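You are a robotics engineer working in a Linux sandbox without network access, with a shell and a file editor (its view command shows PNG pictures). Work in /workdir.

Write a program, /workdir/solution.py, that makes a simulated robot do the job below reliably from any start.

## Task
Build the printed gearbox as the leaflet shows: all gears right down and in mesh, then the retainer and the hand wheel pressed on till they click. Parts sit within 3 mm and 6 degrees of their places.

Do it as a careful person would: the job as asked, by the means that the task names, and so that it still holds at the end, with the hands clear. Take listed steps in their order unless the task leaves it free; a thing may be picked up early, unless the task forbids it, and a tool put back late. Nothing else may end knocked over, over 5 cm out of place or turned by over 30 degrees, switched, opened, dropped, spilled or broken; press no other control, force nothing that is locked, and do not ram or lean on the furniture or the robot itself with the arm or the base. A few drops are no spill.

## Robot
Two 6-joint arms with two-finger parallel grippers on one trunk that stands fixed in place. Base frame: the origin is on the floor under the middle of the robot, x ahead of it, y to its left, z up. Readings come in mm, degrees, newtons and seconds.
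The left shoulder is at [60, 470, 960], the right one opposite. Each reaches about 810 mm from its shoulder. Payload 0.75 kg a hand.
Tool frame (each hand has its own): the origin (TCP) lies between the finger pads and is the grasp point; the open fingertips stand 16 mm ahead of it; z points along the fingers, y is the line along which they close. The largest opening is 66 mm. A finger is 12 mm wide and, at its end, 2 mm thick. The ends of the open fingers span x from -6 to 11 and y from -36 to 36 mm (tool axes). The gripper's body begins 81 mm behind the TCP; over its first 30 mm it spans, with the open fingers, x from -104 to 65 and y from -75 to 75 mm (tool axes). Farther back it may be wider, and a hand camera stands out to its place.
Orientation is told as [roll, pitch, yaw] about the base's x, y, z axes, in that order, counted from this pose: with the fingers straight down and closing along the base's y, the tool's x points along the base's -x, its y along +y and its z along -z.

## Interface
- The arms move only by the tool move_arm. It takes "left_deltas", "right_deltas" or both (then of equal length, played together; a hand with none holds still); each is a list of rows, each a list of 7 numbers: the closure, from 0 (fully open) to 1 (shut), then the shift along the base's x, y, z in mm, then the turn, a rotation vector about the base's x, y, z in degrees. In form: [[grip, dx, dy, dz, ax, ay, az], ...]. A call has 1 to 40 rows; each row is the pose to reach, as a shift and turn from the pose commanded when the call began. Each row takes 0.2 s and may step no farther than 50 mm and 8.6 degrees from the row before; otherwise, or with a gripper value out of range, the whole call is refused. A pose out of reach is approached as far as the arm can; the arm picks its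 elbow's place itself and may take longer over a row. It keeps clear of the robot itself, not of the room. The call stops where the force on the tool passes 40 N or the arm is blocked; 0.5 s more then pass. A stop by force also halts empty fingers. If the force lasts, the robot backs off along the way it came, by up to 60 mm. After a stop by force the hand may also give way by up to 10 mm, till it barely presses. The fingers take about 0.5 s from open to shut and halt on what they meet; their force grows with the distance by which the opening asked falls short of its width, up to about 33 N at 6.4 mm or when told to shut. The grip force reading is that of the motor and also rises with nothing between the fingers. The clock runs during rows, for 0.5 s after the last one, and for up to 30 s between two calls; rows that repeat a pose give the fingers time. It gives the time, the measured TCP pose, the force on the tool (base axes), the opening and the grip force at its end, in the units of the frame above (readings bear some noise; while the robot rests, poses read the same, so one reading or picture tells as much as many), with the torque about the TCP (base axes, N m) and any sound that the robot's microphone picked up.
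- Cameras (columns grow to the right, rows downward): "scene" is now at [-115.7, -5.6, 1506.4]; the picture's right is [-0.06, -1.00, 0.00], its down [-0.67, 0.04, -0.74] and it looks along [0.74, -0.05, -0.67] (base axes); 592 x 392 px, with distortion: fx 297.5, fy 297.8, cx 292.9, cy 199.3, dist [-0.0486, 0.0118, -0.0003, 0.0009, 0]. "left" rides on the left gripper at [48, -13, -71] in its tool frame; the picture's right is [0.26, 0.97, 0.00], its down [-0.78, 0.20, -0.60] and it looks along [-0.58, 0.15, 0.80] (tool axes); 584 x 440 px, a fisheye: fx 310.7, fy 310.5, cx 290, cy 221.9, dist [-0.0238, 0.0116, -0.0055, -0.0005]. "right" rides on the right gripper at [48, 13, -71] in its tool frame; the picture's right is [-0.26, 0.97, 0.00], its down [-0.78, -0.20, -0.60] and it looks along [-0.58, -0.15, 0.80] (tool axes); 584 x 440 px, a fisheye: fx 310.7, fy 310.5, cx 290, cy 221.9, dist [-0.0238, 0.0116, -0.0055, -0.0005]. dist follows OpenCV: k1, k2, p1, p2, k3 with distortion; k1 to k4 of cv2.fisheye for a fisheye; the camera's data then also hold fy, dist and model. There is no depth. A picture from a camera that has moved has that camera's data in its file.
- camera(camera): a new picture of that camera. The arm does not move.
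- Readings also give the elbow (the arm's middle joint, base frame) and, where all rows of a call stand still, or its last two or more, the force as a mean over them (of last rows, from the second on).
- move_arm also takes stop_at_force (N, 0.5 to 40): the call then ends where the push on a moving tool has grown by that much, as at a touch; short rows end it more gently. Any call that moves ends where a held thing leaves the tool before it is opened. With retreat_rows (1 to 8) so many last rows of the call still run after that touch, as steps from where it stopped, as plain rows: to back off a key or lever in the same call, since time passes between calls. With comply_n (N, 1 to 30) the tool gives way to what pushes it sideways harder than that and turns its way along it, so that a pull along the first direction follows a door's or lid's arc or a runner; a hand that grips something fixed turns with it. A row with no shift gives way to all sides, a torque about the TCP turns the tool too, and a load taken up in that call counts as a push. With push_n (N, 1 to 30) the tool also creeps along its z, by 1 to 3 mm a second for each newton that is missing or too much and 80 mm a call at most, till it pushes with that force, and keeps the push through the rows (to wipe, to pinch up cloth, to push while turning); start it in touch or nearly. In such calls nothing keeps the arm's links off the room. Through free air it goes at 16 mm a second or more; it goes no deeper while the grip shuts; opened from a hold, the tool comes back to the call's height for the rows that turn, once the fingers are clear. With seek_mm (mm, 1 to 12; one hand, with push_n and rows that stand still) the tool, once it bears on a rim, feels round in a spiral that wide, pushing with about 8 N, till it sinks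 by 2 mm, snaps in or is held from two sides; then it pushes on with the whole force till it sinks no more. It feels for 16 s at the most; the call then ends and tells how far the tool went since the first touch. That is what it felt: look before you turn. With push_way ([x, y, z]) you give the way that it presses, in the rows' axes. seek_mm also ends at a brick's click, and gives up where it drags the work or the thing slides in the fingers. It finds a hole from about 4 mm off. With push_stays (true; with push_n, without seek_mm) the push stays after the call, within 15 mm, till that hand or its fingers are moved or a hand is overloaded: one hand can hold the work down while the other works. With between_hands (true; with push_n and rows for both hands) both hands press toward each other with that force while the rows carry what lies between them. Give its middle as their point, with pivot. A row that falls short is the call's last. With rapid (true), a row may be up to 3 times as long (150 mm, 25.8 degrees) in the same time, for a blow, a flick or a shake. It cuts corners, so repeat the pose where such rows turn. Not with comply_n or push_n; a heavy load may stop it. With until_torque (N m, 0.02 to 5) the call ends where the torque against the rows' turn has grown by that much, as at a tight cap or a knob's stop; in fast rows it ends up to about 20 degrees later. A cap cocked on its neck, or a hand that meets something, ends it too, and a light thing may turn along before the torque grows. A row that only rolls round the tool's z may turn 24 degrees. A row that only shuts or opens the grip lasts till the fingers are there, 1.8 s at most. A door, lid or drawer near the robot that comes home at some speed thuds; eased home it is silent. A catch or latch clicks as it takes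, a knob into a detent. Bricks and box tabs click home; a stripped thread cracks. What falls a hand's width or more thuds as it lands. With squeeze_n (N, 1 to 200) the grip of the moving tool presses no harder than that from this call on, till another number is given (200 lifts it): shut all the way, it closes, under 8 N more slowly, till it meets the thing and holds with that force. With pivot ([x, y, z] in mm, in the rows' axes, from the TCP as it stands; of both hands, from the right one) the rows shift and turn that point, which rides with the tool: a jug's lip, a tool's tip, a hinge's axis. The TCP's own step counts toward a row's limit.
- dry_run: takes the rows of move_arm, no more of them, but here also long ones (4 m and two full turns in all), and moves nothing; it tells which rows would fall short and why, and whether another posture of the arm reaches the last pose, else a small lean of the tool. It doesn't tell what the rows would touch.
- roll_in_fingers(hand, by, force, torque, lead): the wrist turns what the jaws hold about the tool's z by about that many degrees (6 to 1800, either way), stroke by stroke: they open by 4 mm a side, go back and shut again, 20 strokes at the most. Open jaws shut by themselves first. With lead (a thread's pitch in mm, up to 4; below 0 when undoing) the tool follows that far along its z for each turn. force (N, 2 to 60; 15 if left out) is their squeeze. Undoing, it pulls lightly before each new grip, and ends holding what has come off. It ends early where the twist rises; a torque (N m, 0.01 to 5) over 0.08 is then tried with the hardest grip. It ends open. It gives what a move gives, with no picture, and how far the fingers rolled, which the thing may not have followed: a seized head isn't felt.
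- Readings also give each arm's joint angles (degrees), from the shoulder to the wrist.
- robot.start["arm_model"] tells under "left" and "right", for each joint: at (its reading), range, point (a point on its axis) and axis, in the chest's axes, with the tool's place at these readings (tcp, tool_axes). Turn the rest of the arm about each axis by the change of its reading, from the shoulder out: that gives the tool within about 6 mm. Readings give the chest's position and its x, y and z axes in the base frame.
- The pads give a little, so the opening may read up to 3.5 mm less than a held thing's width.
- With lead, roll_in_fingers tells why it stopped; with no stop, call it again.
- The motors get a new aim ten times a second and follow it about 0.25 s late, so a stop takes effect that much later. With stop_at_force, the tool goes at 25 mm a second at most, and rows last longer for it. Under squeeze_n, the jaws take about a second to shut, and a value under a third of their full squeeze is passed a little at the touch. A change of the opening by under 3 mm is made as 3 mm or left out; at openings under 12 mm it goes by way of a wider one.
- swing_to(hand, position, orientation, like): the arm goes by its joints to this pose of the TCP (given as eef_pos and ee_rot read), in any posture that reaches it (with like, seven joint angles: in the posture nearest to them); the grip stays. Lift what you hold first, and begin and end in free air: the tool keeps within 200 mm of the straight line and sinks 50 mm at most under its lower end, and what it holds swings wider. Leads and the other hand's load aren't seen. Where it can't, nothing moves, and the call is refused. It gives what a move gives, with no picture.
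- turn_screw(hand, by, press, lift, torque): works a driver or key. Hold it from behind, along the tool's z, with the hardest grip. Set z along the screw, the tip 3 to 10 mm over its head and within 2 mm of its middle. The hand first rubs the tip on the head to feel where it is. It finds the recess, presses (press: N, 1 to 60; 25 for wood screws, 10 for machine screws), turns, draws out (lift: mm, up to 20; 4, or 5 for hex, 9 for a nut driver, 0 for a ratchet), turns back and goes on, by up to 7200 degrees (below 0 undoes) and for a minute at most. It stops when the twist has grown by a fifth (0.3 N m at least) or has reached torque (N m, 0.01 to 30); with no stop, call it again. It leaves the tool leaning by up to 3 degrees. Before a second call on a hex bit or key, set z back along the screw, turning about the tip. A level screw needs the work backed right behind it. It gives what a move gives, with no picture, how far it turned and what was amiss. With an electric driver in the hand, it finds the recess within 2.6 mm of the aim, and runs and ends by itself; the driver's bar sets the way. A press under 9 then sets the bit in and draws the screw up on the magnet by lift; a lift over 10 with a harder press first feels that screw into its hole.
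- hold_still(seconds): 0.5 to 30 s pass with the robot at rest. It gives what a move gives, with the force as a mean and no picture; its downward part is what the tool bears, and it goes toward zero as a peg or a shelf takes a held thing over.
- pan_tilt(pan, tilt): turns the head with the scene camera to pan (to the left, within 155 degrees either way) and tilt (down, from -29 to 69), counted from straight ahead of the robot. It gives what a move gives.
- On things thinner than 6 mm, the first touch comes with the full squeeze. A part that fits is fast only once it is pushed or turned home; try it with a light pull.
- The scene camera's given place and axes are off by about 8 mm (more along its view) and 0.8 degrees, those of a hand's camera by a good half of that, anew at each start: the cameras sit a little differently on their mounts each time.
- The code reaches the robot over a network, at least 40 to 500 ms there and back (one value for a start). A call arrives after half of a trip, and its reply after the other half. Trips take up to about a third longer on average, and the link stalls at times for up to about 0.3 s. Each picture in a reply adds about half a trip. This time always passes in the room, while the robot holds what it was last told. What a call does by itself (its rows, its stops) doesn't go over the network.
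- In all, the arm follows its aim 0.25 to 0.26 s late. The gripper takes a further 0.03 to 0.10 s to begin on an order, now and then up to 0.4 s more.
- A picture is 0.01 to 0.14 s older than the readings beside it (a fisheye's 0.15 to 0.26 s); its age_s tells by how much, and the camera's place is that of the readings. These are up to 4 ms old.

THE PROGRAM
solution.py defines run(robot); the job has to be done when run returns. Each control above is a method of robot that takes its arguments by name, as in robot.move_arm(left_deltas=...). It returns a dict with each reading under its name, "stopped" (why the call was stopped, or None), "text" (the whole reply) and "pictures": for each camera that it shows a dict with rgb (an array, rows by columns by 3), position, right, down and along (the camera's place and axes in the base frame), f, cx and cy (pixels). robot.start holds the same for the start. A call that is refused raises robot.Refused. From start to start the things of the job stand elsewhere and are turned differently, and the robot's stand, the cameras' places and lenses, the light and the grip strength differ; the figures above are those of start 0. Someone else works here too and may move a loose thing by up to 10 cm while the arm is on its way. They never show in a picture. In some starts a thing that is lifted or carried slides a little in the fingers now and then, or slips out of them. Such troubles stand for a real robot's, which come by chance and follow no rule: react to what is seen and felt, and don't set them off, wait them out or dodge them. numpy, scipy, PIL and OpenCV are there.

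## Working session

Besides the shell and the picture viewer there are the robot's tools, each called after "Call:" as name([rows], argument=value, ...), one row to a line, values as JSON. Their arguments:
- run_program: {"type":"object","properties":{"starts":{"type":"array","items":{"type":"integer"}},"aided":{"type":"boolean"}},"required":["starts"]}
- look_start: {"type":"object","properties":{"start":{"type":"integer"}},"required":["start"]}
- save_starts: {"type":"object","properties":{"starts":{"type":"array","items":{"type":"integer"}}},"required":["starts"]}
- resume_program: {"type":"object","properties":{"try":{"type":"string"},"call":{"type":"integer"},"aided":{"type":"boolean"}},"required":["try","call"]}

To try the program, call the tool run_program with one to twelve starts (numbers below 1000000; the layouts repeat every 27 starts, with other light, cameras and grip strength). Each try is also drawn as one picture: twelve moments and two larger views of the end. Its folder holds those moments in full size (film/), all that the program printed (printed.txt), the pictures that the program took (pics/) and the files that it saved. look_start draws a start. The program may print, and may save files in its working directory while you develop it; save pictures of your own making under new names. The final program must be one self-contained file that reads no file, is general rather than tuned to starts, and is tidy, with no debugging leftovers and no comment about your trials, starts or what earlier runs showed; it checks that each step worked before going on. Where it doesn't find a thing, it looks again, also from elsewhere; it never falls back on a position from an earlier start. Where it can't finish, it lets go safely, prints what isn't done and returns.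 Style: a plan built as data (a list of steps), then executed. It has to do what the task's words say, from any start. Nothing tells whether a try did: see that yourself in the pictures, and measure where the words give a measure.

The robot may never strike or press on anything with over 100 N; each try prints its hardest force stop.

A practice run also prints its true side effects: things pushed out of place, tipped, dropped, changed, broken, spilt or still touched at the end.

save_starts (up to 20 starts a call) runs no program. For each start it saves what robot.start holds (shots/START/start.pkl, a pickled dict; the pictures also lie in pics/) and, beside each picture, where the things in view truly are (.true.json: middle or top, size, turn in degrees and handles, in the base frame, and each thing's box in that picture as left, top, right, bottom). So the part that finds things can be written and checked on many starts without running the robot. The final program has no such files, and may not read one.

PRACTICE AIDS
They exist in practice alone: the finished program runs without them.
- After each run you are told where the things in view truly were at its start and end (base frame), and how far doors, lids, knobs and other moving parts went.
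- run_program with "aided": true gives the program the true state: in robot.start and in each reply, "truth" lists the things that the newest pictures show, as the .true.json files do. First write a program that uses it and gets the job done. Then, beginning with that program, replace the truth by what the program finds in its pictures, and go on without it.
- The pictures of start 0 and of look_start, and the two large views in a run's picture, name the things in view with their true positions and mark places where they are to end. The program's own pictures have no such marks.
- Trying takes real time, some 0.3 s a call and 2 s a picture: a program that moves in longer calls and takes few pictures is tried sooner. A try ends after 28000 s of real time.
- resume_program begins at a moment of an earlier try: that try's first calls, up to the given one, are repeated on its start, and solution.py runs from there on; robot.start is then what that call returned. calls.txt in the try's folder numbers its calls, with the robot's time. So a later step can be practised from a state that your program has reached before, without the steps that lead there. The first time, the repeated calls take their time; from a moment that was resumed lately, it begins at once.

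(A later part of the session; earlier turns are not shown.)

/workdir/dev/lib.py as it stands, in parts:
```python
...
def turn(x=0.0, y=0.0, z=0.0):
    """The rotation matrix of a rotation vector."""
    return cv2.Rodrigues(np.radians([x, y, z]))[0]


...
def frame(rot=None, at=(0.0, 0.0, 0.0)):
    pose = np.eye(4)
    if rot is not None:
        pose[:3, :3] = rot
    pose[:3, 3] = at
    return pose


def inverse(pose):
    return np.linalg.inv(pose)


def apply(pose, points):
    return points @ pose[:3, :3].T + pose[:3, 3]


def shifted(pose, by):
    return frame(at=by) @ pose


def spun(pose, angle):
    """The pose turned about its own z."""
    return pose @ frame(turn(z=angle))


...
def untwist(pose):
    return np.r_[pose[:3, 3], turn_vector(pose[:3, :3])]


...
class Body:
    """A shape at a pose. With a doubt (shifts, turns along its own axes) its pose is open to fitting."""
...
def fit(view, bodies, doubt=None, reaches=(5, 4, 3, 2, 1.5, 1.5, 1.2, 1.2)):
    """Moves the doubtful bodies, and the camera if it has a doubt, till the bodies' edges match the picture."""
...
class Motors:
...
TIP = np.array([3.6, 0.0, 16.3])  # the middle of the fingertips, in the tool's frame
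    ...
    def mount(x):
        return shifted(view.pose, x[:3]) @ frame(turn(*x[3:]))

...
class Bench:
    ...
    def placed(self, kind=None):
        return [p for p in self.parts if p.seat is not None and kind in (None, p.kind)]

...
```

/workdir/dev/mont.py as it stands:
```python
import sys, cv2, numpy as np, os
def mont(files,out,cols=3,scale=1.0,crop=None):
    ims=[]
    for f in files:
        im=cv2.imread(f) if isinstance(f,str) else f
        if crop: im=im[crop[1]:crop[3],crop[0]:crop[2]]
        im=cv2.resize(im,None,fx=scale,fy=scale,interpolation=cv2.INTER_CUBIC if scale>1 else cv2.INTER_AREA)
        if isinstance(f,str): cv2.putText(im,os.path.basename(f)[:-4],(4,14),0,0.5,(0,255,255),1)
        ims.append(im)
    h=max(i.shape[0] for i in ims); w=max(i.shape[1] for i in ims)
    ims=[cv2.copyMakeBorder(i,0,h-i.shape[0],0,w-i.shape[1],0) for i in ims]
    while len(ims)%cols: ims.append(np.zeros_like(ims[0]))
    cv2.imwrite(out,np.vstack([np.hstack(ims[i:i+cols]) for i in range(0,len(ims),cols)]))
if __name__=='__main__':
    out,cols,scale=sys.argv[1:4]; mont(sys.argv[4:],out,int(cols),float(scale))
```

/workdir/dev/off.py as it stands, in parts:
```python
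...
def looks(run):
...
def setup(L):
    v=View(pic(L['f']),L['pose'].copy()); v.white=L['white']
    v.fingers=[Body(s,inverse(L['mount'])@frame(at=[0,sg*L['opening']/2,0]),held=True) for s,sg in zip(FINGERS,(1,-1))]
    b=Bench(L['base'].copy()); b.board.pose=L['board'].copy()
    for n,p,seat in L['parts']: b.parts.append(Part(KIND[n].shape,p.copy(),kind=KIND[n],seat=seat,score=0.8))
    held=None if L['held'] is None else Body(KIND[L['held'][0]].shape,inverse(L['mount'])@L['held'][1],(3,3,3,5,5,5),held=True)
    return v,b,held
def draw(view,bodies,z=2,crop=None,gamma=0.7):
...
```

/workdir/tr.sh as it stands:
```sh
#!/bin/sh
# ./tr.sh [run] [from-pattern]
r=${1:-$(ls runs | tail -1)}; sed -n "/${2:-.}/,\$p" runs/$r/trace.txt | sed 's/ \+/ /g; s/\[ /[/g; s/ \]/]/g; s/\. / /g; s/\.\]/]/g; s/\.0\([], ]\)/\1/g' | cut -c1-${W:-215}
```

Call:
run_program(starts=[11,100,101,102,103,104,105,106,107,108,109,110], aided=true)

```text
start 11: the program ran to its end; ended at 558 s after 293 calls; force stops 0; side effects: none; picture: runs/030_start11/film.png
truly, at the start (base frame, mm): sun gear middle [452.0, 124.0, 779.0], turned -84.0 degrees; planet gear middle [373.0, -165.0, 752.0], turned 155.0 degrees; planet gear middle [445.0, -255.0, 762.0], turned 2.0 degrees; planet gear middle [628.0, -165.0, 762.0], turned -56.0 degrees; ring gear middle [613.0, 106.0, 757.0], turned 167.0 degrees; three-armed retainer middle [605.0, -277.0, 763.0], turned 171.0 degrees; hand wheel middle [437.0, 55.0, 759.0], turned 31.0 degrees; folded teal t-shirt middle [522.0, -500.0, 792.0], turned -90.0 degrees; folded teal t-shirt middle [533.0, -501.0, 771.0], turned -89.0 degrees; folded teal t-shirt middle [525.0, -497.0, 750.0], turned -91.0 degrees; gearbox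 base middle [555.0, -60.0, 771.0], turned -90.0 degrees
truly, at the end (base frame, mm): sun gear middle [556.0, -60.0, 789.0], turned -84.0 degrees; planet gear middle [541.0, -86.0, 772.0], turned 160.0 degrees; planet gear middle [586.0, -60.0, 772.0], turned 8.0 degrees; planet gear middle [541.0, -34.0, 772.0], turned -80.0 degrees; ring gear middle [556.0, -61.0, 767.0], turned 108.0 degrees; three-armed retainer middle [567.0, -60.0, 788.0], turned -90.0 degrees; hand wheel middle [556.0, -60.0, 816.0], turned 25.0 degrees; teal t-shirt middle [565.0, 424.0, 779.0], its own corners (two of the hem, then the upper outer ends) [[560.0, 343.0, 746.0], [542.0, 419.0, 745.0], [663.0, 440.0, 745.0], [492.0, 363.0, 747.0]], the middle of its top edge [618.0, 514.0, 745.0], 17% lying open; folded teal t-shirt middle [522.0, -500.0, 792.0], turned -90.0 degrees; washing tub middle [575.0, 415.0, 770.0], turned 0.0 degrees; folded teal t-shirt middle [533.0, -501.0, 771.0], turned -89.0 degrees; folded teal t-shirt middle [525.0, -497.0, 750.0], turned -91.0 degrees; gearbox base middle [556.0, -60.0, 771.0], turned -90.0 degrees; gearbox kit board middle [550.0, -60.0, 745.0], turned -90.0 degrees
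The gearbox is built.

start 100: the program ran to its end; ended at 506 s after 268 calls; force stops 0; side effects: none; picture: runs/030_start100/film.png
truly, at the start (base frame, mm): sun gear middle [472.0, 145.0, 779.0], turned -79.0 degrees; planet gear middle [413.0, -167.0, 758.0], turned 36.0 degrees; planet gear middle [415.0, -255.0, 758.0], turned -176.0 degrees; planet gear middle [619.0, -156.0, 762.0], turned -18.0 degrees; ring gear middle [625.0, 162.0, 757.0], turned 83.0 degrees; three-armed retainer middle [600.0, -256.0, 763.0], turned -70.0 degrees; hand wheel middle [468.0, 70.0, 759.0], turned -81.0 degrees; gearbox base middle [555.0, -60.0, 771.0], turned -90.0 degrees; gearbox kit board middle [550.0, -60.0, 745.0], turned -90.0 degrees; folded teal t-shirt middle [522.0, -500.0, 792.0], turned -90.0 degrees; folded teal t-shirt middle [533.0, -501.0, 771.0], turned -89.0 degrees; teal t-shirt middle [565.0, 424.0, 779.0], its own corners (two of the hem, then the upper outer ends) [[560.0, 343.0, 746.0], [542.0, 419.0, 745.0], [663.0, 440.0, 745.0], [492.0, 363.0, 747.0]], the middle of its top edge [618.0, 514.0, 745.0], 17% lying open; folded teal t-shirt middle [525.0, -497.0, 750.0], turned -91.0 degrees; washing tub middle [575.0, 415.0, 770.0], turned 0.0 degrees
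truly, at the end (base frame, mm): sun gear middle [557.0, -60.0, 789.0], turned -116.0 degrees; planet gear middle [541.0, -35.0, 772.0], turned -137.0 degrees; planet gear middle [542.0, -86.0, 772.0], turned -139.0 degrees; planet gear middle [586.0, -60.0, 772.0], turned -18.0 degrees; ring gear middle [557.0, -61.0, 767.0], turned 19.0 degrees; three-armed retainer middle [567.0, -60.0, 788.0], turned -89.0 degrees; hand wheel middle [557.0, -60.0, 816.0], turned -94.0 degrees; teal t-shirt middle [565.0, 424.0, 779.0], its own corners (two of the hem, then the upper outer ends) [[560.0, 343.0, 746.0], [542.0, 419.0, 745.0], [663.0, 440.0, 745.0], [492.0, 363.0, 747.0]], the middle of its top edge [618.0, 514.0, 745.0], 17% lying open; folded teal t-shirt middle [522.0, -500.0, 792.0], turned -90.0 degrees; washing tub middle [575.0, 415.0, 770.0], turned 0.0 degrees; folded teal t-shirt middle [533.0, -501.0, 771.0], turned -89.0 degrees; folded teal t-shirt middle [525.0, -497.0, 750.0], turned -91.0 degrees; gearbox base middle [557.0, -60.0, 771.0], turned -89.0 degrees; boxed spool middle [350.0, 746.0, 1055.0], turned 0.0 degrees; gearbox kit board middle [550.0, -60.0, 745.0], turned -90.0 degrees; boxed spool middle [435.0, 754.0, 1055.0], turned 0.0 degrees
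The gearbox is built.

start 101: the program ran to its end; ended at 464 s after 260 calls; force stops 0; side effects: none; picture: runs/030_start101/film.png
truly, at the start (base frame, mm): sun gear middle [455.0, 131.0, 779.0], turned 135.0 degrees; planet gear middle [475.0, -175.0, 762.0], turned -90.0 degrees; planet gear middle [472.0, -255.0, 762.0], turned -73.0 degrees; planet gear middle [628.0, -165.0, 762.0], turned -56.0 degrees; ring gear middle [580.0, 85.0, 757.0], turned -178.0 degrees; three-armed retainer middle [600.0, -257.0, 763.0], turned -70.0 degrees; hand wheel middle [478.0, 58.0, 759.0], turned -90.0 degrees; folded teal t-shirt middle [522.0, -500.0, 792.0], turned -90.0 degrees; folded teal t-shirt middle [533.0, -501.0, 771.0], turned -89.0 degrees; gearbox base middle [555.0, -60.0, 771.0], turned -90.0 degrees; gearbox kit board middle [550.0, -60.0, 745.0], turned -90.0 degrees; folded teal t-shirt middle [524.0, -498.0, 750.0], turned -91.0 degrees; teal t-shirt middle [565.0, 423.0, 779.0], its own corners (two of the hem, then the upper outer ends) [[561.0, 343.0, 746.0], [542.0, 419.0, 745.0], [664.0, 440.0, 745.0], [492.0, 363.0, 747.0]], the middle of its top edge [618.0, 514.0, 745.0], 17% lying open
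truly, at the end (base frame, mm): sun gear middle [557.0, -61.0, 789.0], turned 145.0 degrees; planet gear middle [587.0, -60.0, 772.0], turned -100.0 degrees; planet gear middle [543.0, -87.0, 772.0], turned -69.0 degrees; planet gear middle [542.0, -35.0, 772.0], turned -70.0 degrees; ring gear middle [558.0, -61.0, 767.0], turned -178.0 degrees; three-armed retainer middle [568.0, -60.0, 788.0], turned -88.0 degrees; hand wheel middle [557.0, -61.0, 816.0], turned -95.0 degrees; folded teal t-shirt middle [522.0, -500.0, 792.0], turned -90.0 degrees; teal t-shirt middle [565.0, 423.0, 779.0], its own corners (two of the hem, then the upper outer ends) [[561.0, 343.0, 746.0], [542.0, 419.0, 745.0], [664.0, 440.0, 745.0], [492.0, 363.0, 747.0]], the middle of its top edge [618.0, 514.0, 745.0], 17% lying open; folded teal t-shirt middle [533.0, -501.0, 771.0], turned -89.0 degrees; washing tub middle [575.0, 415.0, 770.0], turned 0.0 degrees; folded teal t-shirt middle [524.0, -498.0, 750.0], turned -91.0 degrees; gearbox base middle [557.0, -61.0, 771.0], turned -88.0 degrees; gearbox kit board middle [550.0, -60.0, 745.0], turned -90.0 degrees; boxed spool middle [435.0, 754.0, 1055.0], turned 0.0 degrees; boxed spool middle [520.0, 753.0, 1055.0], turned 0.0 degrees
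The gearbox is built.

start 102: the program ran to its end; ended at 555 s after 286 calls; force stops 0; side effects: none; picture: runs/030_start102/film.png
truly, at the start (base frame, mm): sun gear middle [472.0, 245.0, 779.0], turned -79.0 degrees; planet gear middle [475.0, -75.0, 762.0], turned -90.0 degrees; planet gear middle [472.0, -155.0, 762.0], turned -73.0 degrees; planet gear middle [628.0, -65.0, 762.0], turned -56.0 degrees; ring gear middle [577.0, 245.0, 757.0], turned -111.0 degrees; three-armed retainer middle [600.0, -157.0, 763.0], turned -70.0 degrees; hand wheel middle [448.0, 172.0, 759.0], turned -14.0 degrees; folded teal t-shirt middle [522.0, -400.0, 792.0], turned -90.0 degrees; folded teal t-shirt middle [533.0, -401.0, 771.0], turned -89.0 degrees; gearbox base middle [555.0, 40.0, 771.0], turned -90.0 degrees; gearbox kit board middle [550.0, 40.0, 745.0], turned -90.0 degrees; folded teal t-shirt middle [524.0, -398.0, 750.0], turned -91.0 degrees; teal t-shirt middle [565.0, 523.0, 779.0], its own corners (two of the hem, then the upper outer ends) [[561.0, 443.0, 746.0], [542.0, 519.0, 745.0], [664.0, 540.0, 745.0], [492.0, 463.0, 747.0]], the middle of its top edge [618.0, 614.0, 745.0], 17% lying open; washing tub middle [575.0, 515.0, 770.0], turned 0.0 degrees
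truly, at the end (base frame, mm): sun gear middle [557.0, 42.0, 789.0], turned -107.0 degrees; planet gear middle [586.0, 41.0, 772.0], turned -33.0 degrees; planet gear middle [543.0, 68.0, 772.0], turned -2.0 degrees; planet gear middle [541.0, 17.0, 772.0], turned -31.0 degrees; ring gear middle [558.0, 42.0, 767.0], turned -127.0 degrees; three-armed retainer middle [551.0, 51.0, 788.0], turned 28.0 degrees; hand wheel middle [557.0, 42.0, 816.0], turned -4.0 degrees; folded teal t-shirt middle [522.0, -400.0, 792.0], turned -90.0 degrees; folded teal t-shirt middle [533.0, -401.0, 771.0], turned -89.0 degrees; folded teal t-shirt middle [524.0, -398.0, 750.0], turned -91.0 degrees; teal t-shirt middle [565.0, 523.0, 779.0], its own corners (two of the hem, then the upper outer ends) [[561.0, 443.0, 746.0], [542.0, 519.0, 745.0], [664.0, 540.0, 745.0], [492.0, 463.0, 747.0]], the middle of its top edge [618.0, 614.0, 745.0], 17% lying open; washing tub middle [575.0, 515.0, 770.0], turned 0.0 degrees; gearbox base middle [556.0, 42.0, 771.0], turned -92.0 degrees; gearbox kit board middle [550.0, 40.0, 745.0], turned -90.0 degrees
The gearbox is built.

start 103: the program ran to its end; ended at 527 s after 266 calls; force stops 0; side effects: none; picture: runs/030_start103/film.png
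truly, at the start (base frame, mm): sun gear middle [466.0, 118.0, 779.0], turned -78.0 degrees; planet gear middle [395.0, -142.0, 752.0], turned 146.0 degrees; planet gear middle [414.0, -242.0, 758.0], turned 132.0 degrees; planet gear middle [628.0, -165.0, 762.0], turned -56.0 degrees; ring gear middle [599.0, 158.0, 757.0], turned -155.0 degrees; three-armed retainer middle [600.0, -256.0, 763.0], turned -70.0 degrees; hand wheel middle [451.0, 49.0, 759.0], turned -10.0 degrees; teal t-shirt middle [565.0, 424.0, 779.0], its own corners (two of the hem, then the upper outer ends) [[560.0, 343.0, 746.0], [542.0, 419.0, 745.0], [663.0, 440.0, 745.0], [492.0, 363.0, 747.0]], the middle of its top edge [618.0, 514.0, 745.0], 17% lying open; folded teal t-shirt middle [522.0, -500.0, 792.0], turned -90.0 degrees; washing tub middle [575.0, 415.0, 770.0], turned 0.0 degrees; gearbox base middle [555.0, -60.0, 771.0], turned -90.0 degrees; folded teal t-shirt middle [533.0, -501.0, 771.0], turned -89.0 degrees; gearbox kit board middle [550.0, -60.0, 745.0], turned -90.0 degrees; folded teal t-shirt middle [525.0, -497.0, 750.0], turned -91.0 degrees
truly, at the end (base frame, mm): sun gear middle [556.0, -59.0, 789.0], turned -80.0 degrees; planet gear middle [541.0, -33.0, 772.0], turned 155.0 degrees; planet gear middle [541.0, -84.0, 772.0], turned 62.0 degrees; planet gear middle [586.0, -59.0, 772.0], turned -55.0 degrees; ring gear middle [556.0, -58.0, 767.0], turned 136.0 degrees; three-armed retainer middle [567.0, -59.0, 788.0], turned -90.0 degrees; hand wheel middle [556.0, -59.0, 816.0], turned -4.0 degrees; teal t-shirt middle [565.0, 424.0, 779.0], its own corners (two of the hem, then the upper outer ends) [[560.0, 343.0, 746.0], [542.0, 419.0, 745.0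], [663.0, 440.0, 745.0], [492.0, 363.0, 747.0]], the middle of its top edge [618.0, 514.0, 745.0], 17% lying open; folded teal t-shirt middle [522.0, -500.0, 792.0], turned -90.0 degrees; folded teal t-shirt middle [533.0, -501.0, 771.0], turned -89.0 degrees; washing tub middle [575.0, 415.0, 770.0], turned 0.0 degrees; folded teal t-shirt middle [525.0, -497.0, 750.0], turned -91.0 degrees; gearbox base middle [556.0, -59.0, 771.0], turned -90.0 degrees; gearbox kit board middle [550.0, -60.0, 745.0], turned -90.0 degrees; boxed spool middle [350.0, 746.0, 1055.0], turned 0.0 degrees; boxed spool middle [435.0, 754.0, 1055.0], turned 0.0 degrees
The gearbox is built.

start 104: the program ran to its end; ended at 536 s after 281 calls; force stops 0; side effects: none; picture: runs/030_start104/film.png
truly, at the start (base frame, mm): sun gear middle [444.0, 110.0, 779.0], turned 23.0 degrees; planet gear middle [397.0, -150.0, 752.0], turned -88.0 degrees; planet gear middle [472.0, -255.0, 762.0], turned -73.0 degrees; planet gear middle [628.0, -165.0, 762.0], turned -56.0 degrees; ring gear middle [571.0, 91.0, 757.0], turned 5.0 degrees; three-armed retainer middle [600.0, -257.0, 763.0], turned -70.0 degrees; hand wheel middle [478.0, 58.0, 759.0], turned -90.0 degrees; gearbox base middle [555.0, -60.0, 771.0], turned -90.0 degrees; gearbox kit board middle [550.0, -60.0, 745.0], turned -90.0 degrees
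truly, at the end (base frame, mm): sun gear middle [555.0, -61.0, 789.0], turned 25.0 degrees; planet gear middle [540.0, -35.0, 772.0], turned -72.0 degrees; planet gear middle [540.0, -87.0, 772.0], turned -72.0 degrees; planet gear middle [585.0, -62.0, 772.0], turned -71.0 degrees; ring gear middle [556.0, -62.0, 767.0], turned 1.0 degrees; three-armed retainer middle [566.0, -62.0, 788.0], turned -91.0 degrees; hand wheel middle [555.0, -61.0, 816.0], turned -95.0 degrees; teal t-shirt middle [565.0, 423.0, 779.0], its own corners (two of the hem, then the upper outer ends) [[561.0, 343.0, 746.0], [542.0, 419.0, 745.0], [664.0, 440.0, 745.0], [492.0, 363.0, 747.0]], the middle of its top edge [618.0, 514.0, 745.0], 17% lying open; folded teal t-shirt middle [522.0, -500.0, 792.0], turned -90.0 degrees; folded teal t-shirt middle [533.0, -501.0, 771.0], turned -89.0 degrees; washing tub middle [575.0, 415.0, 770.0], turned 0.0 degrees; folded teal t-shirt middle [524.0, -498.0, 750.0], turned -91.0 degrees; gearbox base middle [555.0, -62.0, 771.0], turned -91.0 degrees; gearbox kit board middle [550.0, -60.0, 745.0], turned -90.0 degrees
The gearbox is built.

start 105: the program ran to its end; ended at 587 s after 266 calls; force stops 0; side effects: none; picture: runs/030_start105/film.png
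truly, at the start (base frame, mm): sun gear middle [439.0, 93.0, 779.0], turned 138.0 degrees; planet gear middle [442.0, -141.0, 762.0], turned 32.0 degrees; planet gear middle [472.0, -255.0, 762.0], turned -73.0 degrees; planet gear middle [628.0, -165.0, 762.0], turned -56.0 degrees; ring gear middle [625.0, 92.0, 757.0], turned 89.0 degrees; three-armed retainer middle [600.0, -257.0, 763.0], turned -70.0 degrees; hand wheel middle [496.0, 73.0, 759.0], turned -170.0 degrees; folded teal t-shirt middle [522.0, -500.0, 792.0], turned -90.0 degrees; folded teal t-shirt middle [533.0, -501.0, 771.0], turned -89.0 degrees; gearbox base middle [555.0, -60.0, 771.0], turned -90.0 degrees; gearbox kit board middle [550.0, -60.0, 745.0], turned -90.0 degrees; folded teal t-shirt middle [524.0, -498.0, 750.0], turned -91.0 degrees; teal t-shirt middle [565.0, 423.0, 779.0], its own corners (two of the hem, then the upper outer ends) [[561.0, 343.0, 746.0], [542.0, 419.0, 745.0], [664.0, 440.0, 745.0], [492.0, 363.0, 747.0]], the middle of its top edge [618.0, 514.0, 745.0], 17% lying open; washing tub middle [575.0, 415.0, 770.0], turned 0.0 degrees
truly, at the end (base frame, mm): sun gear middle [559.0, -59.0, 789.0], turned 152.0 degrees; planet gear middle [589.0, -57.0, 772.0], turned 51.0 degrees; planet gear middle [546.0, -86.0, 772.0], turned -71.0 degrees; planet gear middle [542.0, -34.0, 772.0], turned -68.0 degrees; ring gear middle [559.0, -60.0, 767.0], turned 74.0 degrees; three-armed retainer middle [570.0, -58.0, 788.0], turned -86.0 degrees; hand wheel middle [559.0, -59.0, 816.0], turned -150.0 degrees; teal t-shirt middle [565.0, 423.0, 779.0], its own corners (two of the hem, then the upper outer ends) [[561.0, 343.0, 746.0], [542.0, 419.0, 745.0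], [664.0, 440.0, 745.0], [492.0, 363.0, 747.0]], the middle of its top edge [618.0, 514.0, 745.0], 17% lying open; folded teal t-shirt middle [522.0, -500.0, 792.0], turned -90.0 degrees; folded teal t-shirt middle [533.0, -501.0, 771.0], turned -89.0 degrees; washing tub middle [575.0, 415.0, 770.0], turned 0.0 degrees; folded teal t-shirt middle [524.0, -498.0, 750.0], turned -91.0 degrees; boxed spool middle [350.0, 746.0, 1055.0], turned 0.0 degrees; gearbox base middle [559.0, -59.0, 771.0], turned -86.0 degrees; gearbox kit board middle [550.0, -60.0, 745.0], turned -90.0 degrees; boxed spool middle [435.0, 754.0, 1055.0], turned 0.0 degrees
The gearbox is built.

start 106: the program ran to its end; ended at 557 s after 278 calls; force stops 0; side effects: none; picture: runs/030_start106/film.png
truly, at the start (base frame, mm): sun gear middle [399.0, 246.0, 769.0], turned -41.0 degrees; planet gear middle [427.0, -83.0, 762.0], turned -175.0 degrees; planet gear middle [439.0, -156.0, 762.0], turned 72.0 degrees; planet gear middle [628.0, -65.0, 762.0], turned -56.0 degrees; ring gear middle [590.0, 220.0, 757.0], turned -86.0 degrees; three-armed retainer middle [600.0, -157.0, 763.0], turned -70.0 degrees; hand wheel middle [476.0, 203.0, 759.0], turned 93.0 degrees; gearbox base middle [555.0, 40.0, 771.0], turned -90.0 degrees; gearbox kit board middle [550.0, 40.0, 745.0], turned -90.0 degrees; teal t-shirt middle [565.0, 523.0, 779.0], its own corners (two of the hem, then the upper outer ends) [[561.0, 443.0, 746.0], [542.0, 519.0, 745.0], [664.0, 540.0, 745.0], [492.0, 463.0, 747.0]], the middle of its top edge [618.0, 614.0, 745.0], 17% lying open; washing tub middle [575.0, 515.0, 770.0], turned 0.0 degrees
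truly, at the end (base frame, mm): sun gear middle [559.0, 41.0, 789.0], turned -66.0 degrees; planet gear middle [588.0, 41.0, 772.0], turned -131.0 degrees; planet gear middle [544.0, 68.0, 772.0], turned 139.0 degrees; planet gear middle [544.0, 16.0, 772.0], turned -40.0 degrees; ring gear middle [560.0, 41.0, 767.0], turned -129.0 degrees; three-armed retainer middle [553.0, 51.0, 788.0], turned 29.0 degrees; hand wheel middle [559.0, 41.0, 816.0], turned 82.0 degrees; folded teal t-shirt middle [522.0, -400.0, 792.0], turned -90.0 degrees; folded teal t-shirt middle [533.0, -401.0, 771.0], turned -89.0 degrees; folded teal t-shirt middle [524.0, -398.0, 750.0], turned -91.0 degrees; teal t-shirt middle [565.0, 523.0, 779.0], its own corners (two of the hem, then the upper outer ends) [[561.0, 443.0, 746.0], [542.0, 519.0, 745.0], [664.0, 540.0, 745.0], [492.0, 463.0, 747.0]], the middle of its top edge [618.0, 614.0, 745.0], 17% lying open; washing tub middle [575.0, 515.0, 770.0], turned 0.0 degrees; gearbox base middle [559.0, 42.0, 771.0], turned -91.0 degrees; gearbox kit board middle [550.0, 40.0, 745.0], turned -90.0 degrees
The gearbox is built.

start 107: the program ran to its end; ended at 506 s after 271 calls; force stops 0; side effects: none; picture: runs/030_start107/film.png
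truly, at the start (base frame, mm): sun gear middle [398.0, 150.0, 769.0], turned 84.0 degrees; planet gear middle [405.0, -120.0, 752.0], turned -57.0 degrees; planet gear middle [429.0, -268.0, 762.0], turned -83.0 degrees; planet gear middle [628.0, -165.0, 762.0], turned -56.0 degrees; ring gear middle [598.0, 139.0, 757.0], turned 136.0 degrees; three-armed retainer middle [600.0, -257.0, 763.0], turned -70.0 degrees; hand wheel middle [454.0, 29.0, 759.0], turned 124.0 degrees; teal t-shirt middle [565.0, 423.0, 779.0], its own corners (two of the hem, then the upper outer ends) [[561.0, 343.0, 746.0], [542.0, 419.0, 745.0], [664.0, 440.0, 745.0], [492.0, 363.0, 747.0]], the middle of its top edge [618.0, 514.0, 745.0], 17% lying open; washing tub middle [575.0, 415.0, 770.0], turned 0.0 degrees; folded teal t-shirt middle [522.0, -500.0, 792.0], turned -90.0 degrees; gearbox base middle [555.0, -60.0, 771.0], turned -90.0 degrees; folded teal t-shirt middle [533.0, -501.0, 771.0], turned -89.0 degrees; gearbox kit board middle [550.0, -60.0, 745.0], turned -90.0 degrees; folded teal t-shirt middle [524.0, -498.0, 750.0], turned -91.0 degrees
truly, at the end (base frame, mm): sun gear middle [558.0, -58.0, 789.0], turned 88.0 degrees; planet gear middle [588.0, -59.0, 772.0], turned -49.0 degrees; planet gear middle [543.0, -84.0, 772.0], turned -17.0 degrees; planet gear middle [544.0, -32.0, 772.0], turned -75.0 degrees; ring gear middle [558.0, -58.0, 767.0], turned 68.0 degrees; three-armed retainer middle [569.0, -59.0, 788.0], turned -92.0 degrees; hand wheel middle [558.0, -58.0, 816.0], turned 115.0 degrees; teal t-shirt middle [565.0, 423.0, 779.0], its own corners (two of the hem, then the upper outer ends) [[561.0, 343.0, 746.0], [542.0, 419.0, 745.0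], [664.0, 440.0, 745.0], [492.0, 363.0, 747.0]], the middle of its top edge [618.0, 514.0, 745.0], 17% lying open; folded teal t-shirt middle [522.0, -500.0, 792.0], turned -90.0 degrees; folded teal t-shirt middle [533.0, -501.0, 771.0], turned -89.0 degrees; washing tub middle [575.0, 415.0, 770.0], turned 0.0 degrees; folded teal t-shirt middle [524.0, -498.0, 750.0], turned -91.0 degrees; gearbox base middle [558.0, -58.0, 771.0], turned -91.0 degrees; boxed spool middle [350.0, 746.0, 1055.0], turned 0.0 degrees; gearbox kit board middle [550.0, -60.0, 745.0], turned -90.0 degrees; boxed spool middle [435.0, 754.0, 1055.0], turned 0.0 degrees
The gearbox is built.

start 108: the program ran to its end; ended at 567 s after 329 calls; force stops 0; side effects: none; picture: runs/030_start108/film.png
truly, at the start (base frame, mm): sun gear middle [436.0, 169.0, 779.0], turned -7.0 degrees; planet gear middle [387.0, -122.0, 752.0], turned -24.0 degrees; planet gear middle [472.0, -205.0, 762.0], turned -73.0 degrees; planet gear middle [628.0, -115.0, 762.0], turned -56.0 degrees; ring gear middle [629.0, 146.0, 757.0], turned -100.0 degrees; three-armed retainer middle [600.0, -206.0, 763.0], turned -70.0 degrees; hand wheel middle [477.0, 90.0, 759.0], turned -55.0 degrees; folded teal t-shirt middle [522.0, -450.0, 792.0], turned -90.0 degrees; folded teal t-shirt middle [533.0, -451.0, 771.0], turned -89.0 degrees; gearbox base middle [555.0, -10.0, 771.0], turned -90.0 degrees; gearbox kit board middle [550.0, -10.0, 745.0], turned -90.0 degrees; folded teal t-shirt middle [525.0, -447.0, 750.0], turned -91.0 degrees
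truly, at the end (base frame, mm): sun gear middle [560.0, -11.0, 789.0], turned -37.0 degrees; planet gear middle [545.0, 14.0, 772.0], turned 22.0 degrees; planet gear middle [590.0, -11.0, 772.0], turned 22.0 degrees; planet gear middle [546.0, -38.0, 772.0], turned -6.0 degrees; ring gear middle [561.0, -13.0, 767.0], turned -107.0 degrees; three-armed retainer middle [555.0, -2.0, 788.0], turned 31.0 degrees; hand wheel middle [560.0, -11.0, 816.0], turned -84.0 degrees; folded teal t-shirt middle [522.0, -450.0, 792.0], turned -90.0 degrees; folded teal t-shirt middle [533.0, -451.0, 771.0], turned -89.0 degrees; folded teal t-shirt middle [525.0, -447.0, 750.0], turned -91.0 degrees; teal t-shirt middle [565.0, 474.0, 779.0], its own corners (two of the hem, then the upper outer ends) [[560.0, 393.0, 746.0], [542.0, 469.0, 745.0], [663.0, 490.0, 745.0], [492.0, 413.0, 747.0]], the middle of its top edge [618.0, 564.0, 745.0], 17% lying open; washing tub middle [575.0, 465.0, 770.0], turned 0.0 degrees; gearbox base middle [560.0, -12.0, 771.0], turned -89.0 degrees
The gearbox is built.

start 109: the program ran to its end; ended at 553 s after 313 calls; force stops 0; side effects: none; picture: runs/030_start109/film.png
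truly, at the start (base frame, mm): sun gear middle [407.0, 220.0, 769.0], turned -25.0 degrees; planet gear middle [406.0, -37.0, 757.0], turned 81.0 degrees; planet gear middle [472.0, -155.0, 762.0], turned -73.0 degrees; planet gear middle [628.0, -65.0, 762.0], turned -56.0 degrees; ring gear middle [596.0, 201.0, 757.0], turned 78.0 degrees; three-armed retainer middle [600.0, -157.0, 763.0], turned -70.0 degrees; hand wheel middle [471.0, 181.0, 759.0], turned -136.0 degrees; folded teal t-shirt middle [522.0, -400.0, 792.0], turned -90.0 degrees; gearbox base middle [555.0, 40.0, 771.0], turned -90.0 degrees; gearbox kit board middle [550.0, 40.0, 745.0], turned -90.0 degrees; folded teal t-shirt middle [533.0, -401.0, 771.0], turned -89.0 degrees; folded teal t-shirt middle [524.0, -398.0, 750.0], turned -91.0 degrees
truly, at the end (base frame, mm): sun gear middle [555.0, 42.0, 789.0], turned -40.0 degrees; planet gear middle [585.0, 41.0, 772.0], turned -158.0 degrees; planet gear middle [542.0, 68.0, 772.0], turned -40.0 degrees; planet gear middle [539.0, 17.0, 772.0], turned -41.0 degrees; ring gear middle [555.0, 43.0, 767.0], turned 60.0 degrees; three-armed retainer middle [550.0, 51.0, 788.0], turned 28.0 degrees; hand wheel middle [555.0, 42.0, 816.0], turned -119.0 degrees; folded teal t-shirt middle [522.0, -400.0, 792.0], turned -90.0 degrees; folded teal t-shirt middle [533.0, -401.0, 771.0], turned -89.0 degrees; folded teal t-shirt middle [524.0, -398.0, 750.0], turned -91.0 degrees; teal t-shirt middle [565.0, 523.0, 779.0], its own corners (two of the hem, then the upper outer ends) [[561.0, 443.0, 746.0], [542.0, 519.0, 745.0], [664.0, 540.0, 745.0], [492.0, 463.0, 747.0]], the middle of its top edge [618.0, 614.0, 745.0], 17% lying open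; washing tub middle [575.0, 515.0, 770.0], turned 0.0 degrees; gearbox base middle [555.0, 42.0, 771.0], turned -92.0 degrees; gearbox kit board middle [550.0, 40.0, 745.0], turned -90.0 degrees
The gearbox is built.

start 110: the program ran to its end; ended at 533 s after 283 calls; force stops 0; side effects: none; picture: runs/030_start110/film.png
truly, at the start (base frame, mm): sun gear middle [439.0, 141.0, 779.0], turned 23.0 degrees; planet gear middle [384.0, -176.0, 752.0], turned 31.0 degrees; planet gear middle [472.0, -255.0, 762.0], turned -73.0 degrees; planet gear middle [628.0, -165.0, 762.0], turned -56.0 degrees; ring gear middle [581.0, 100.0, 757.0], turned 87.0 degrees; three-armed retainer middle [600.0, -256.0, 763.0], turned -70.0 degrees; hand wheel middle [476.0, 76.0, 759.0], turned -113.0 degrees; gearbox base middle [555.0, -60.0, 771.0], turned -90.0 degrees; gearbox kit board middle [550.0, -60.0, 745.0], turned -90.0 degrees; folded teal t-shirt middle [522.0, -500.0, 792.0], turned -90.0 degrees; folded teal t-shirt middle [533.0, -501.0, 771.0], turned -89.0 degrees; folded teal t-shirt middle [525.0, -497.0, 750.0], turned -91.0 degrees
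truly, at the end (base frame, mm): sun gear middle [560.0, -61.0, 789.0], turned 33.0 degrees; planet gear middle [545.0, -87.0, 772.0], turned 75.0 degrees; planet gear middle [544.0, -35.0, 772.0], turned -45.0 degrees; planet gear middle [589.0, -60.0, 772.0], turned -73.0 degrees; ring gear middle [560.0, -61.0, 767.0], turned 51.0 degrees; three-armed retainer middle [570.0, -60.0, 788.0], turned -89.0 degrees; hand wheel middle [560.0, -61.0, 816.0], turned -118.0 degrees; folded teal t-shirt middle [522.0, -500.0, 792.0], turned -90.0 degrees; teal t-shirt middle [565.0, 424.0, 779.0], its own corners (two of the hem, then the upper outer ends) [[560.0, 343.0, 746.0], [542.0, 419.0, 745.0], [663.0, 440.0, 745.0], [492.0, 363.0, 747.0]], the middle of its top edge [618.0, 514.0, 745.0], 17% lying open; folded teal t-shirt middle [533.0, -501.0, 771.0], turned -89.0 degrees; washing tub middle [575.0, 415.0, 770.0], turned 0.0 degrees; folded teal t-shirt middle [525.0, -497.0, 750.0], turned -91.0 degrees; gearbox base middle [559.0, -61.0, 771.0], turned -89.0 degrees; gearbox kit board middle [550.0, -60.0, 745.0], turned -90.0 degrees; boxed spool middle [435.0, 754.0, 1055.0], turned 0.0 degrees; boxed spool middle [520.0, 754.0, 1055.0], turned 0.0 degrees
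The gearbox is built.
```

```bash
cd /workdir; python3 dev/sum.py 030
```

```text
11 | ok 293 calls 256+891s a0.42 h0.31 i0.44 | - R.. eR.. R... R.. e??L.. R.xx* R..*
      164 !take the ring gear is not between the fingers 
      176 'stopped in row 5 (left hand): the held thing left the tool; CM'] 
      178 !weigh_up the ring gear is not in the fingers 
100 | ok 268 calls 210+810s a0.47 h0.5 i0.54 | eee eL.. R.. R.. R.x. L.. R...* R..*
101 | ok 260 calls 143+860s a0.4 h0.43 i0.55 | - R.. R.../ R.. R.x L.. R.x* R..*
102 | ok 286 calls 190+952s a0.43 h0.44 i0.56 | - Lxx.. L.. R.. Rxx.. L.. R..* L..*
103 | ok 266 calls 167+902s a0.52 h0.48 i0.54 | ee R.. R.. R.. R.. L.. R..* R..*
104 | ok 281 calls 183+880s a0.4 h0.41 i0.46 | e R.. R.. R.x R..x L.. ?R.x* R..*
      205 !take the retainer is not between the fingers 
105 | ok 266 calls 162+991s a0.47 h0.42 i0.49 | - Rx.. R/... R/.. Rx. L.. R..* R/..*
106 | ok 278 calls 167+909s a0.4 h0.34 i0.5 | - L.. L.. Rx. Rx/x.. eL.. R..* L..*
107 | ok 271 calls 209+847s a0.44 h0.48 i0.5 | ee R.. R.. R.xx. R.x eL.. R..* R..*
108 | ok 329 calls 184+967s a0.44 h0.45 i0.53 | ee L.. Rxxx.. Lxxx.xx R.x L.. R.x* L.x*
109 | ok 313 calls 198+1043s a0.47 h0.34 i0.51 | e L.. L.. Rx.. R.. eLxxxxxS/x.. R.x* L..*
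110 | ok 283 calls 140+902s a0.46 h0.44 i0.51 | - Rxx.. R... Rx.. R/.. L.. R..* R..*
```

```bash
cd /workdir && W=175 ./tr.sh 030_start109 "== ring" | grep -v "follow\|looked\|plan " | head -36;  W=150 ./tr.sh 030_start11 "== ring" | grep -v "miss\|lower\|plan " | head -24
```

```text
[163 151+493s] == ring gear round the planets
[166 153+501s] examined ring g [596.6 201.8 749.7] tilt 1 yaw -2 s0.54 dinf -> ring g [596.4 202.2 749] tilt 1 yaw -1 s0.93 d180
[176 173+541s] held ring gear m0.60 open 10 change [-1.5 0.7 0.8 0.3 0.4 -0.8] tip [17.7 44.9 5.8]
[176 174+541s] put cost 0.9 home [558 43] hd -35 ln 30 drop 0 q [55 61 34]
[178 175+547s] miss [-2.5 -3.4 25.3 1.5 0.2 -2.7] m0.36 a0.53/0.81 F [0.3 -0.5 1.2] TRUE [2 -5 39] t1 y61 base [556 42 -93]
[178 175+547s] put cost 0.5 home [558 43] hd -32 ln 32 drop 0 q [54 64 31]
[180 176+553s] miss [0.4 -0.1 25.6 -0.1 0.2 -0.1] m0.36 a0.53/0.81 F [0.4 -1.3 0.5] TRUE [4 -1 40] t0 y64 base [556 42 -93]
[182 176+556s] miss [-0.4 -0.1 17 0.2 0.4 0.1] m0.34 a0.52/0.80 F [0.5 -2 0.7] TRUE [4 -2 31] t0 y64 base [556 42 -93]
[185 176+570s] lower False [4.2 5.5]
[186 177+571s] miss [0.3 -0.4 16.6 -0.2 1.1 -0.1] m0.35 a0.53/0.82 F [2.3 -1 -0.9] TRUE [5 -2 31] t1 y64 base [556 42 -93]
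[188 177+577s] miss [1 0.4 17.1 -0.1 -0.2 -0.6] m0.35 a0.52/0.81 F [4 -4.3 -1.5] TRUE [5 -1 32] t1 y64 base [556 42 -93]
[190 177+585s] lower False [6]
[191 178+586s] miss [1.7 0.5 17.1 0 0 0.1] m0.35 a0.51/0.80 F [-1.2 0.9 -0.1] TRUE [5 -1 31] t0 y64 base [556 42 -93]
[193 178+591s] miss [2.3 -0.2 17.3 -0.1 -0.2 0] m0.36 a0.51/0.82 F [4.6 -3 -1.4] TRUE [6 -2 32] t1 y65 base [556 42 -93]
[195 179+594s] miss [1.7 -0.7 17.6 -0.2 -0 0.2] m0.35 a0.51/0.79 F [4 -3 -1.6] TRUE [6 -2 32] t1 y65 base [556 42 -93]
[197 179+600s] miss [1.7 -1 17.3 0.1 -0.5 -0.4] m0.34 a0.52/0.81 F [2.9 -1.3 -1.7] TRUE [6 -2 32] t1 y64 base [556 42 -93]
[200 179+615s] lower False [-1.3 5.6]
[201 179+616s] miss [1.4 -1.4 17.3 -0.1 -0.3 0.4] m0.36 a0.52/0.80 F [0.4 0.6 -1.8] TRUE [6 -3 32] t1 y65 base [556 42 -93]
[203 180+626s] miss [1.2 -1.8 17.5 -0.6 -0.3 -0.1] m0.35 a0.52/0.79 F [3.3 -1.5 0.1] TRUE [5 -3 32] t1 y64 base [556 42 -93]
[205 181+634s] miss [0.6 -0.9 16.7 0.1 0.3 0.6] m0.36 a0.52/0.80 F [0.4 0.2 2.4] TRUE [5 -2 31] t1 y65 base [556 42 -93]
[208 181+651s] lower False [3.3 6.7]
[209 182+653s] miss [1 -1.3 16.8 -0.2 0.5 0.3] m0.36 a0.53/0.81 F [-1.1 0.5 0.4] TRUE [6 -3 31] t1 y64 base [556 42 -93]
[211 182+662s] miss [1 -0.7 16.7 -0.1 0.1 -0.1] m0.36 a0.51/0.80 F [6 -3.4 -1.7] TRUE [5 -2 31] t0 y64 base [556 42 -93]
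[214 182+678s] lower False [-2.4 5.6]
[215 183+679s] miss [2.2 -1.5 16.2 0 0.5 0.4] m0.36 a0.51/0.82 F [3.2 -2.2 -0.1] TRUE [6 -3 32] t0 y64 base [556 42 -93]
[216 183+701s] SAID ['the left tool went since the first touch: [1.4, -1.3, -6.5]', 'stopped in row 5 (left hand): it sank and bears again, or is held from two sides; CM']
[217 183+705s] seek
[218 183+706s] SLID ring gear m0.52 open 9.9 change [-2.3 0.8 0 0.3 10.9 -2.8] tip [12.4 47 11.3]
[218 183+706s] miss [4.4 -2.7 10 2.9 9.4 0.8] m0.52 a0.52/0.76 F [2.3 -1.8 -1] TRUE [5 -3 27] t10 y60 base [557 42 -93]
[220 183+729s] lower False [-1.2]
[221 184+730s] miss [3.7 -1.1 13.4 -0.2 2.4 -0.6] m0.52 a0.52/0.73 F [-0.2 0.8 1.6] TRUE [4 -1 31] t2 y58 base [556 42 -93]
[223 184+740s] miss [-0.3 -0.3 14.4 0.5 0.8 -1.3] m0.56 a0.53/0.76 F [3.8 -2.9 -4.7] TRUE [0 -1 31] t1 y58 base [556 42 -93]
[227 184+759s] lower True [0.3 0.1 2.9 1.8]
[228 184+761s] miss [0 1.2 5.2 0.2 0.2 -0.2] m0.54 a0.48/0.81 F [-1.7 2.1 1.8] TRUE [0 1 22] t0 y60 base [556 42 -93]
[230 184+770s] lower True [2.4 3.1]
[231 185+771s] miss [-0 1 0.1 -0 -0.2 -0.1] m0.52 a0.48/0.83 F [-1.4 0.7 3.1] TRUE [0 1 17] t0 y60 base [556 42 -93]
[155 201+459s] == ring gear round the planets
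[158 205+467s] examined ring g [616.1 105.3 749.5] tilt 0 yaw 7 s0.53 dinf -> ring g [615.8 101.8 749.2] tilt 1 yaw 7 s0.95 d179
[160 210+472s] looked -> ring g [616.1 102.1 749.8] tilt 1 yaw 7 s0.95 d204
[163 213+481s] follow False m0.09 [616.8 105.1 748.4] 1
[164 213+483s] TROUBLE in take the ring gear is not between the fingers
[164 213+483s] RECOVER [('left', 33, None), ('right', 65.6, None)]
[164 213+483s] SEARCH [616.9 105.1 749.1]
[169 221+494s] looked -> ring g [571.1 129.1 749.1] tilt 1 yaw -3 s0.91 d178
[172 223+499s] follow True m0.65 [573.1 129.6 749.9] 1
[174 223+501s] follow True m0.54 [573.3 129.4 749.9] 0
[176 223+512s] SAID ['stopped in row 5 (left hand): the held thing left the tool; CM']
[178 223+513s] TROUBLE in weigh_up the ring gear is not in the fingers
[178 223+513s] TROUBLE in take the ring gear is not in the fingers
[178 223+513s] RECOVER [('left', 3.4, 'ring gear'), ('right', 65.6, None)]
[181 223+518s] SEARCH [574.7 130 749.1]
[186 230+527s] looked -> ring g [572.2 129.6 749.1] tilt 1 yaw -3 s0.96 d179
[189 231+535s] follow True m0.60 [573.7 129.4 750.9] 0
[191 231+538s] follow True m0.57 [573.8 129.5 750.8] 0
[194 231+546s] held ring gear m0.67 open 10.2 change [-2.3 0.5 0.5 0.4 0.1 1.9] tip [-4.2 -48.5 7]
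[194 231+546s] put cost 1.7 home [557 -63] hd -72 ln 50 drop 0 q [64 52 28]
[212 237+603s] inspect PLACED ring gear a0.56/0.88 m0.68/0.91 [-0.2 -0.5 0.3 0.2 0.3] TRUE [0 -1 17] t0 y108 base [556 -60 -89]
[212 237+603s] == retainer pressed on till it clicks
[215 239+612s] looked -> retain [607.1 -269.2 748.1] tilt 1 yaw 21 s0.88 d180
[218 239+616s] follow True m0.62 [607.2 -269.6 748.3] 1
```

```bash
cd /workdir && cat > dev/t_hold.py <<'EOF'
import sys; sys.path.insert(0,'/workdir/dev')
from off import *
run=sys.argv[1]; LL=looks(run); ims=[]
for call in map(int,sys.argv[2:]):
    L=LL[call]; v,b,h=setup(L); hold=L['held'][1]; mount=L['mount']
    others=[Body(x.shape,x.pose,used=False) for x in [b.base,*b.placed()]]
    out=[]
    for name,G in [('same',hold)]+[(f'yaw{a}',frame(turn(*hold[:3,2]*a),TIP)@frame(at=-TIP)@hold) for a in (-10,-5,5,10)]+[(f'x{d}',shifted(hold,np.cross(hold[:3,2],[0,1,0])*d)) for d in (-8,-4,4,8)]:
        r=[]
        for s in (0,-3.3,3.3):
            t=Body(h.shape,spun(inverse(mount)@G,s),(3,3,3,1,1,5),held=True); fit(v,[t,*others],None,(10,8,6,4,3,2,1.5,1.2)); r.append(t)
        t=max(r,key=lambda t:t.match); out.append((t.match,name,t)); print(name,'%.2f'%t.match,end=' | ')
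    best=max(out,key=lambda o:o[0])[2]; print('\n',untwist(inverse(hold)@mount@best.pose),apply(inverse(mount@best.pose),TIP))
    ims+= [draw(v,[out[0][2]],2,(60,0,480,230)),draw(v,[best],2,(60,0,480,230))]
cv2.imwrite('/workdir/v/m.png',cv2.resize(np.hstack(ims[:2]),None,fx=0.8,fy=0.8,interpolation=cv2.INTER_AREA))
EOF
python3 dev/t_hold.py 030_start109 180 178 191
```

```text
same 0.37 | yaw-10 0.27 | yaw-5 0.31 | yaw5 0.60 | yaw10 0.33 | x-8 0.35 | x-4 0.60 | x4 0.31 | x8 0.26 | 
 [ 3.96  0.02 -2.88 -0.13  0.26  2.26] [12.29 46.55 10.1 ]
same 0.36 | yaw-10 0.27 | yaw-5 0.25 | yaw5 0.59 | yaw10 0.28 | x-8 0.28 | x-4 0.48 | x4 0.29 | x8 0.26 | 
 [ 4.94 -1.34 -4.94  1.29  0.93  9.86] [20.32 43.65 10.01]
same 0.35 | yaw-10 0.27 | yaw-5 0.32 | yaw5 0.62 | yaw10 0.27 | x-8 0.28 | x-4 0.62 | x4 0.32 | x8 0.26 | 
 [ 3.83  0.16 -2.76 -0.02 -0.01  1.94] [12.04 46.65 10.18]
```

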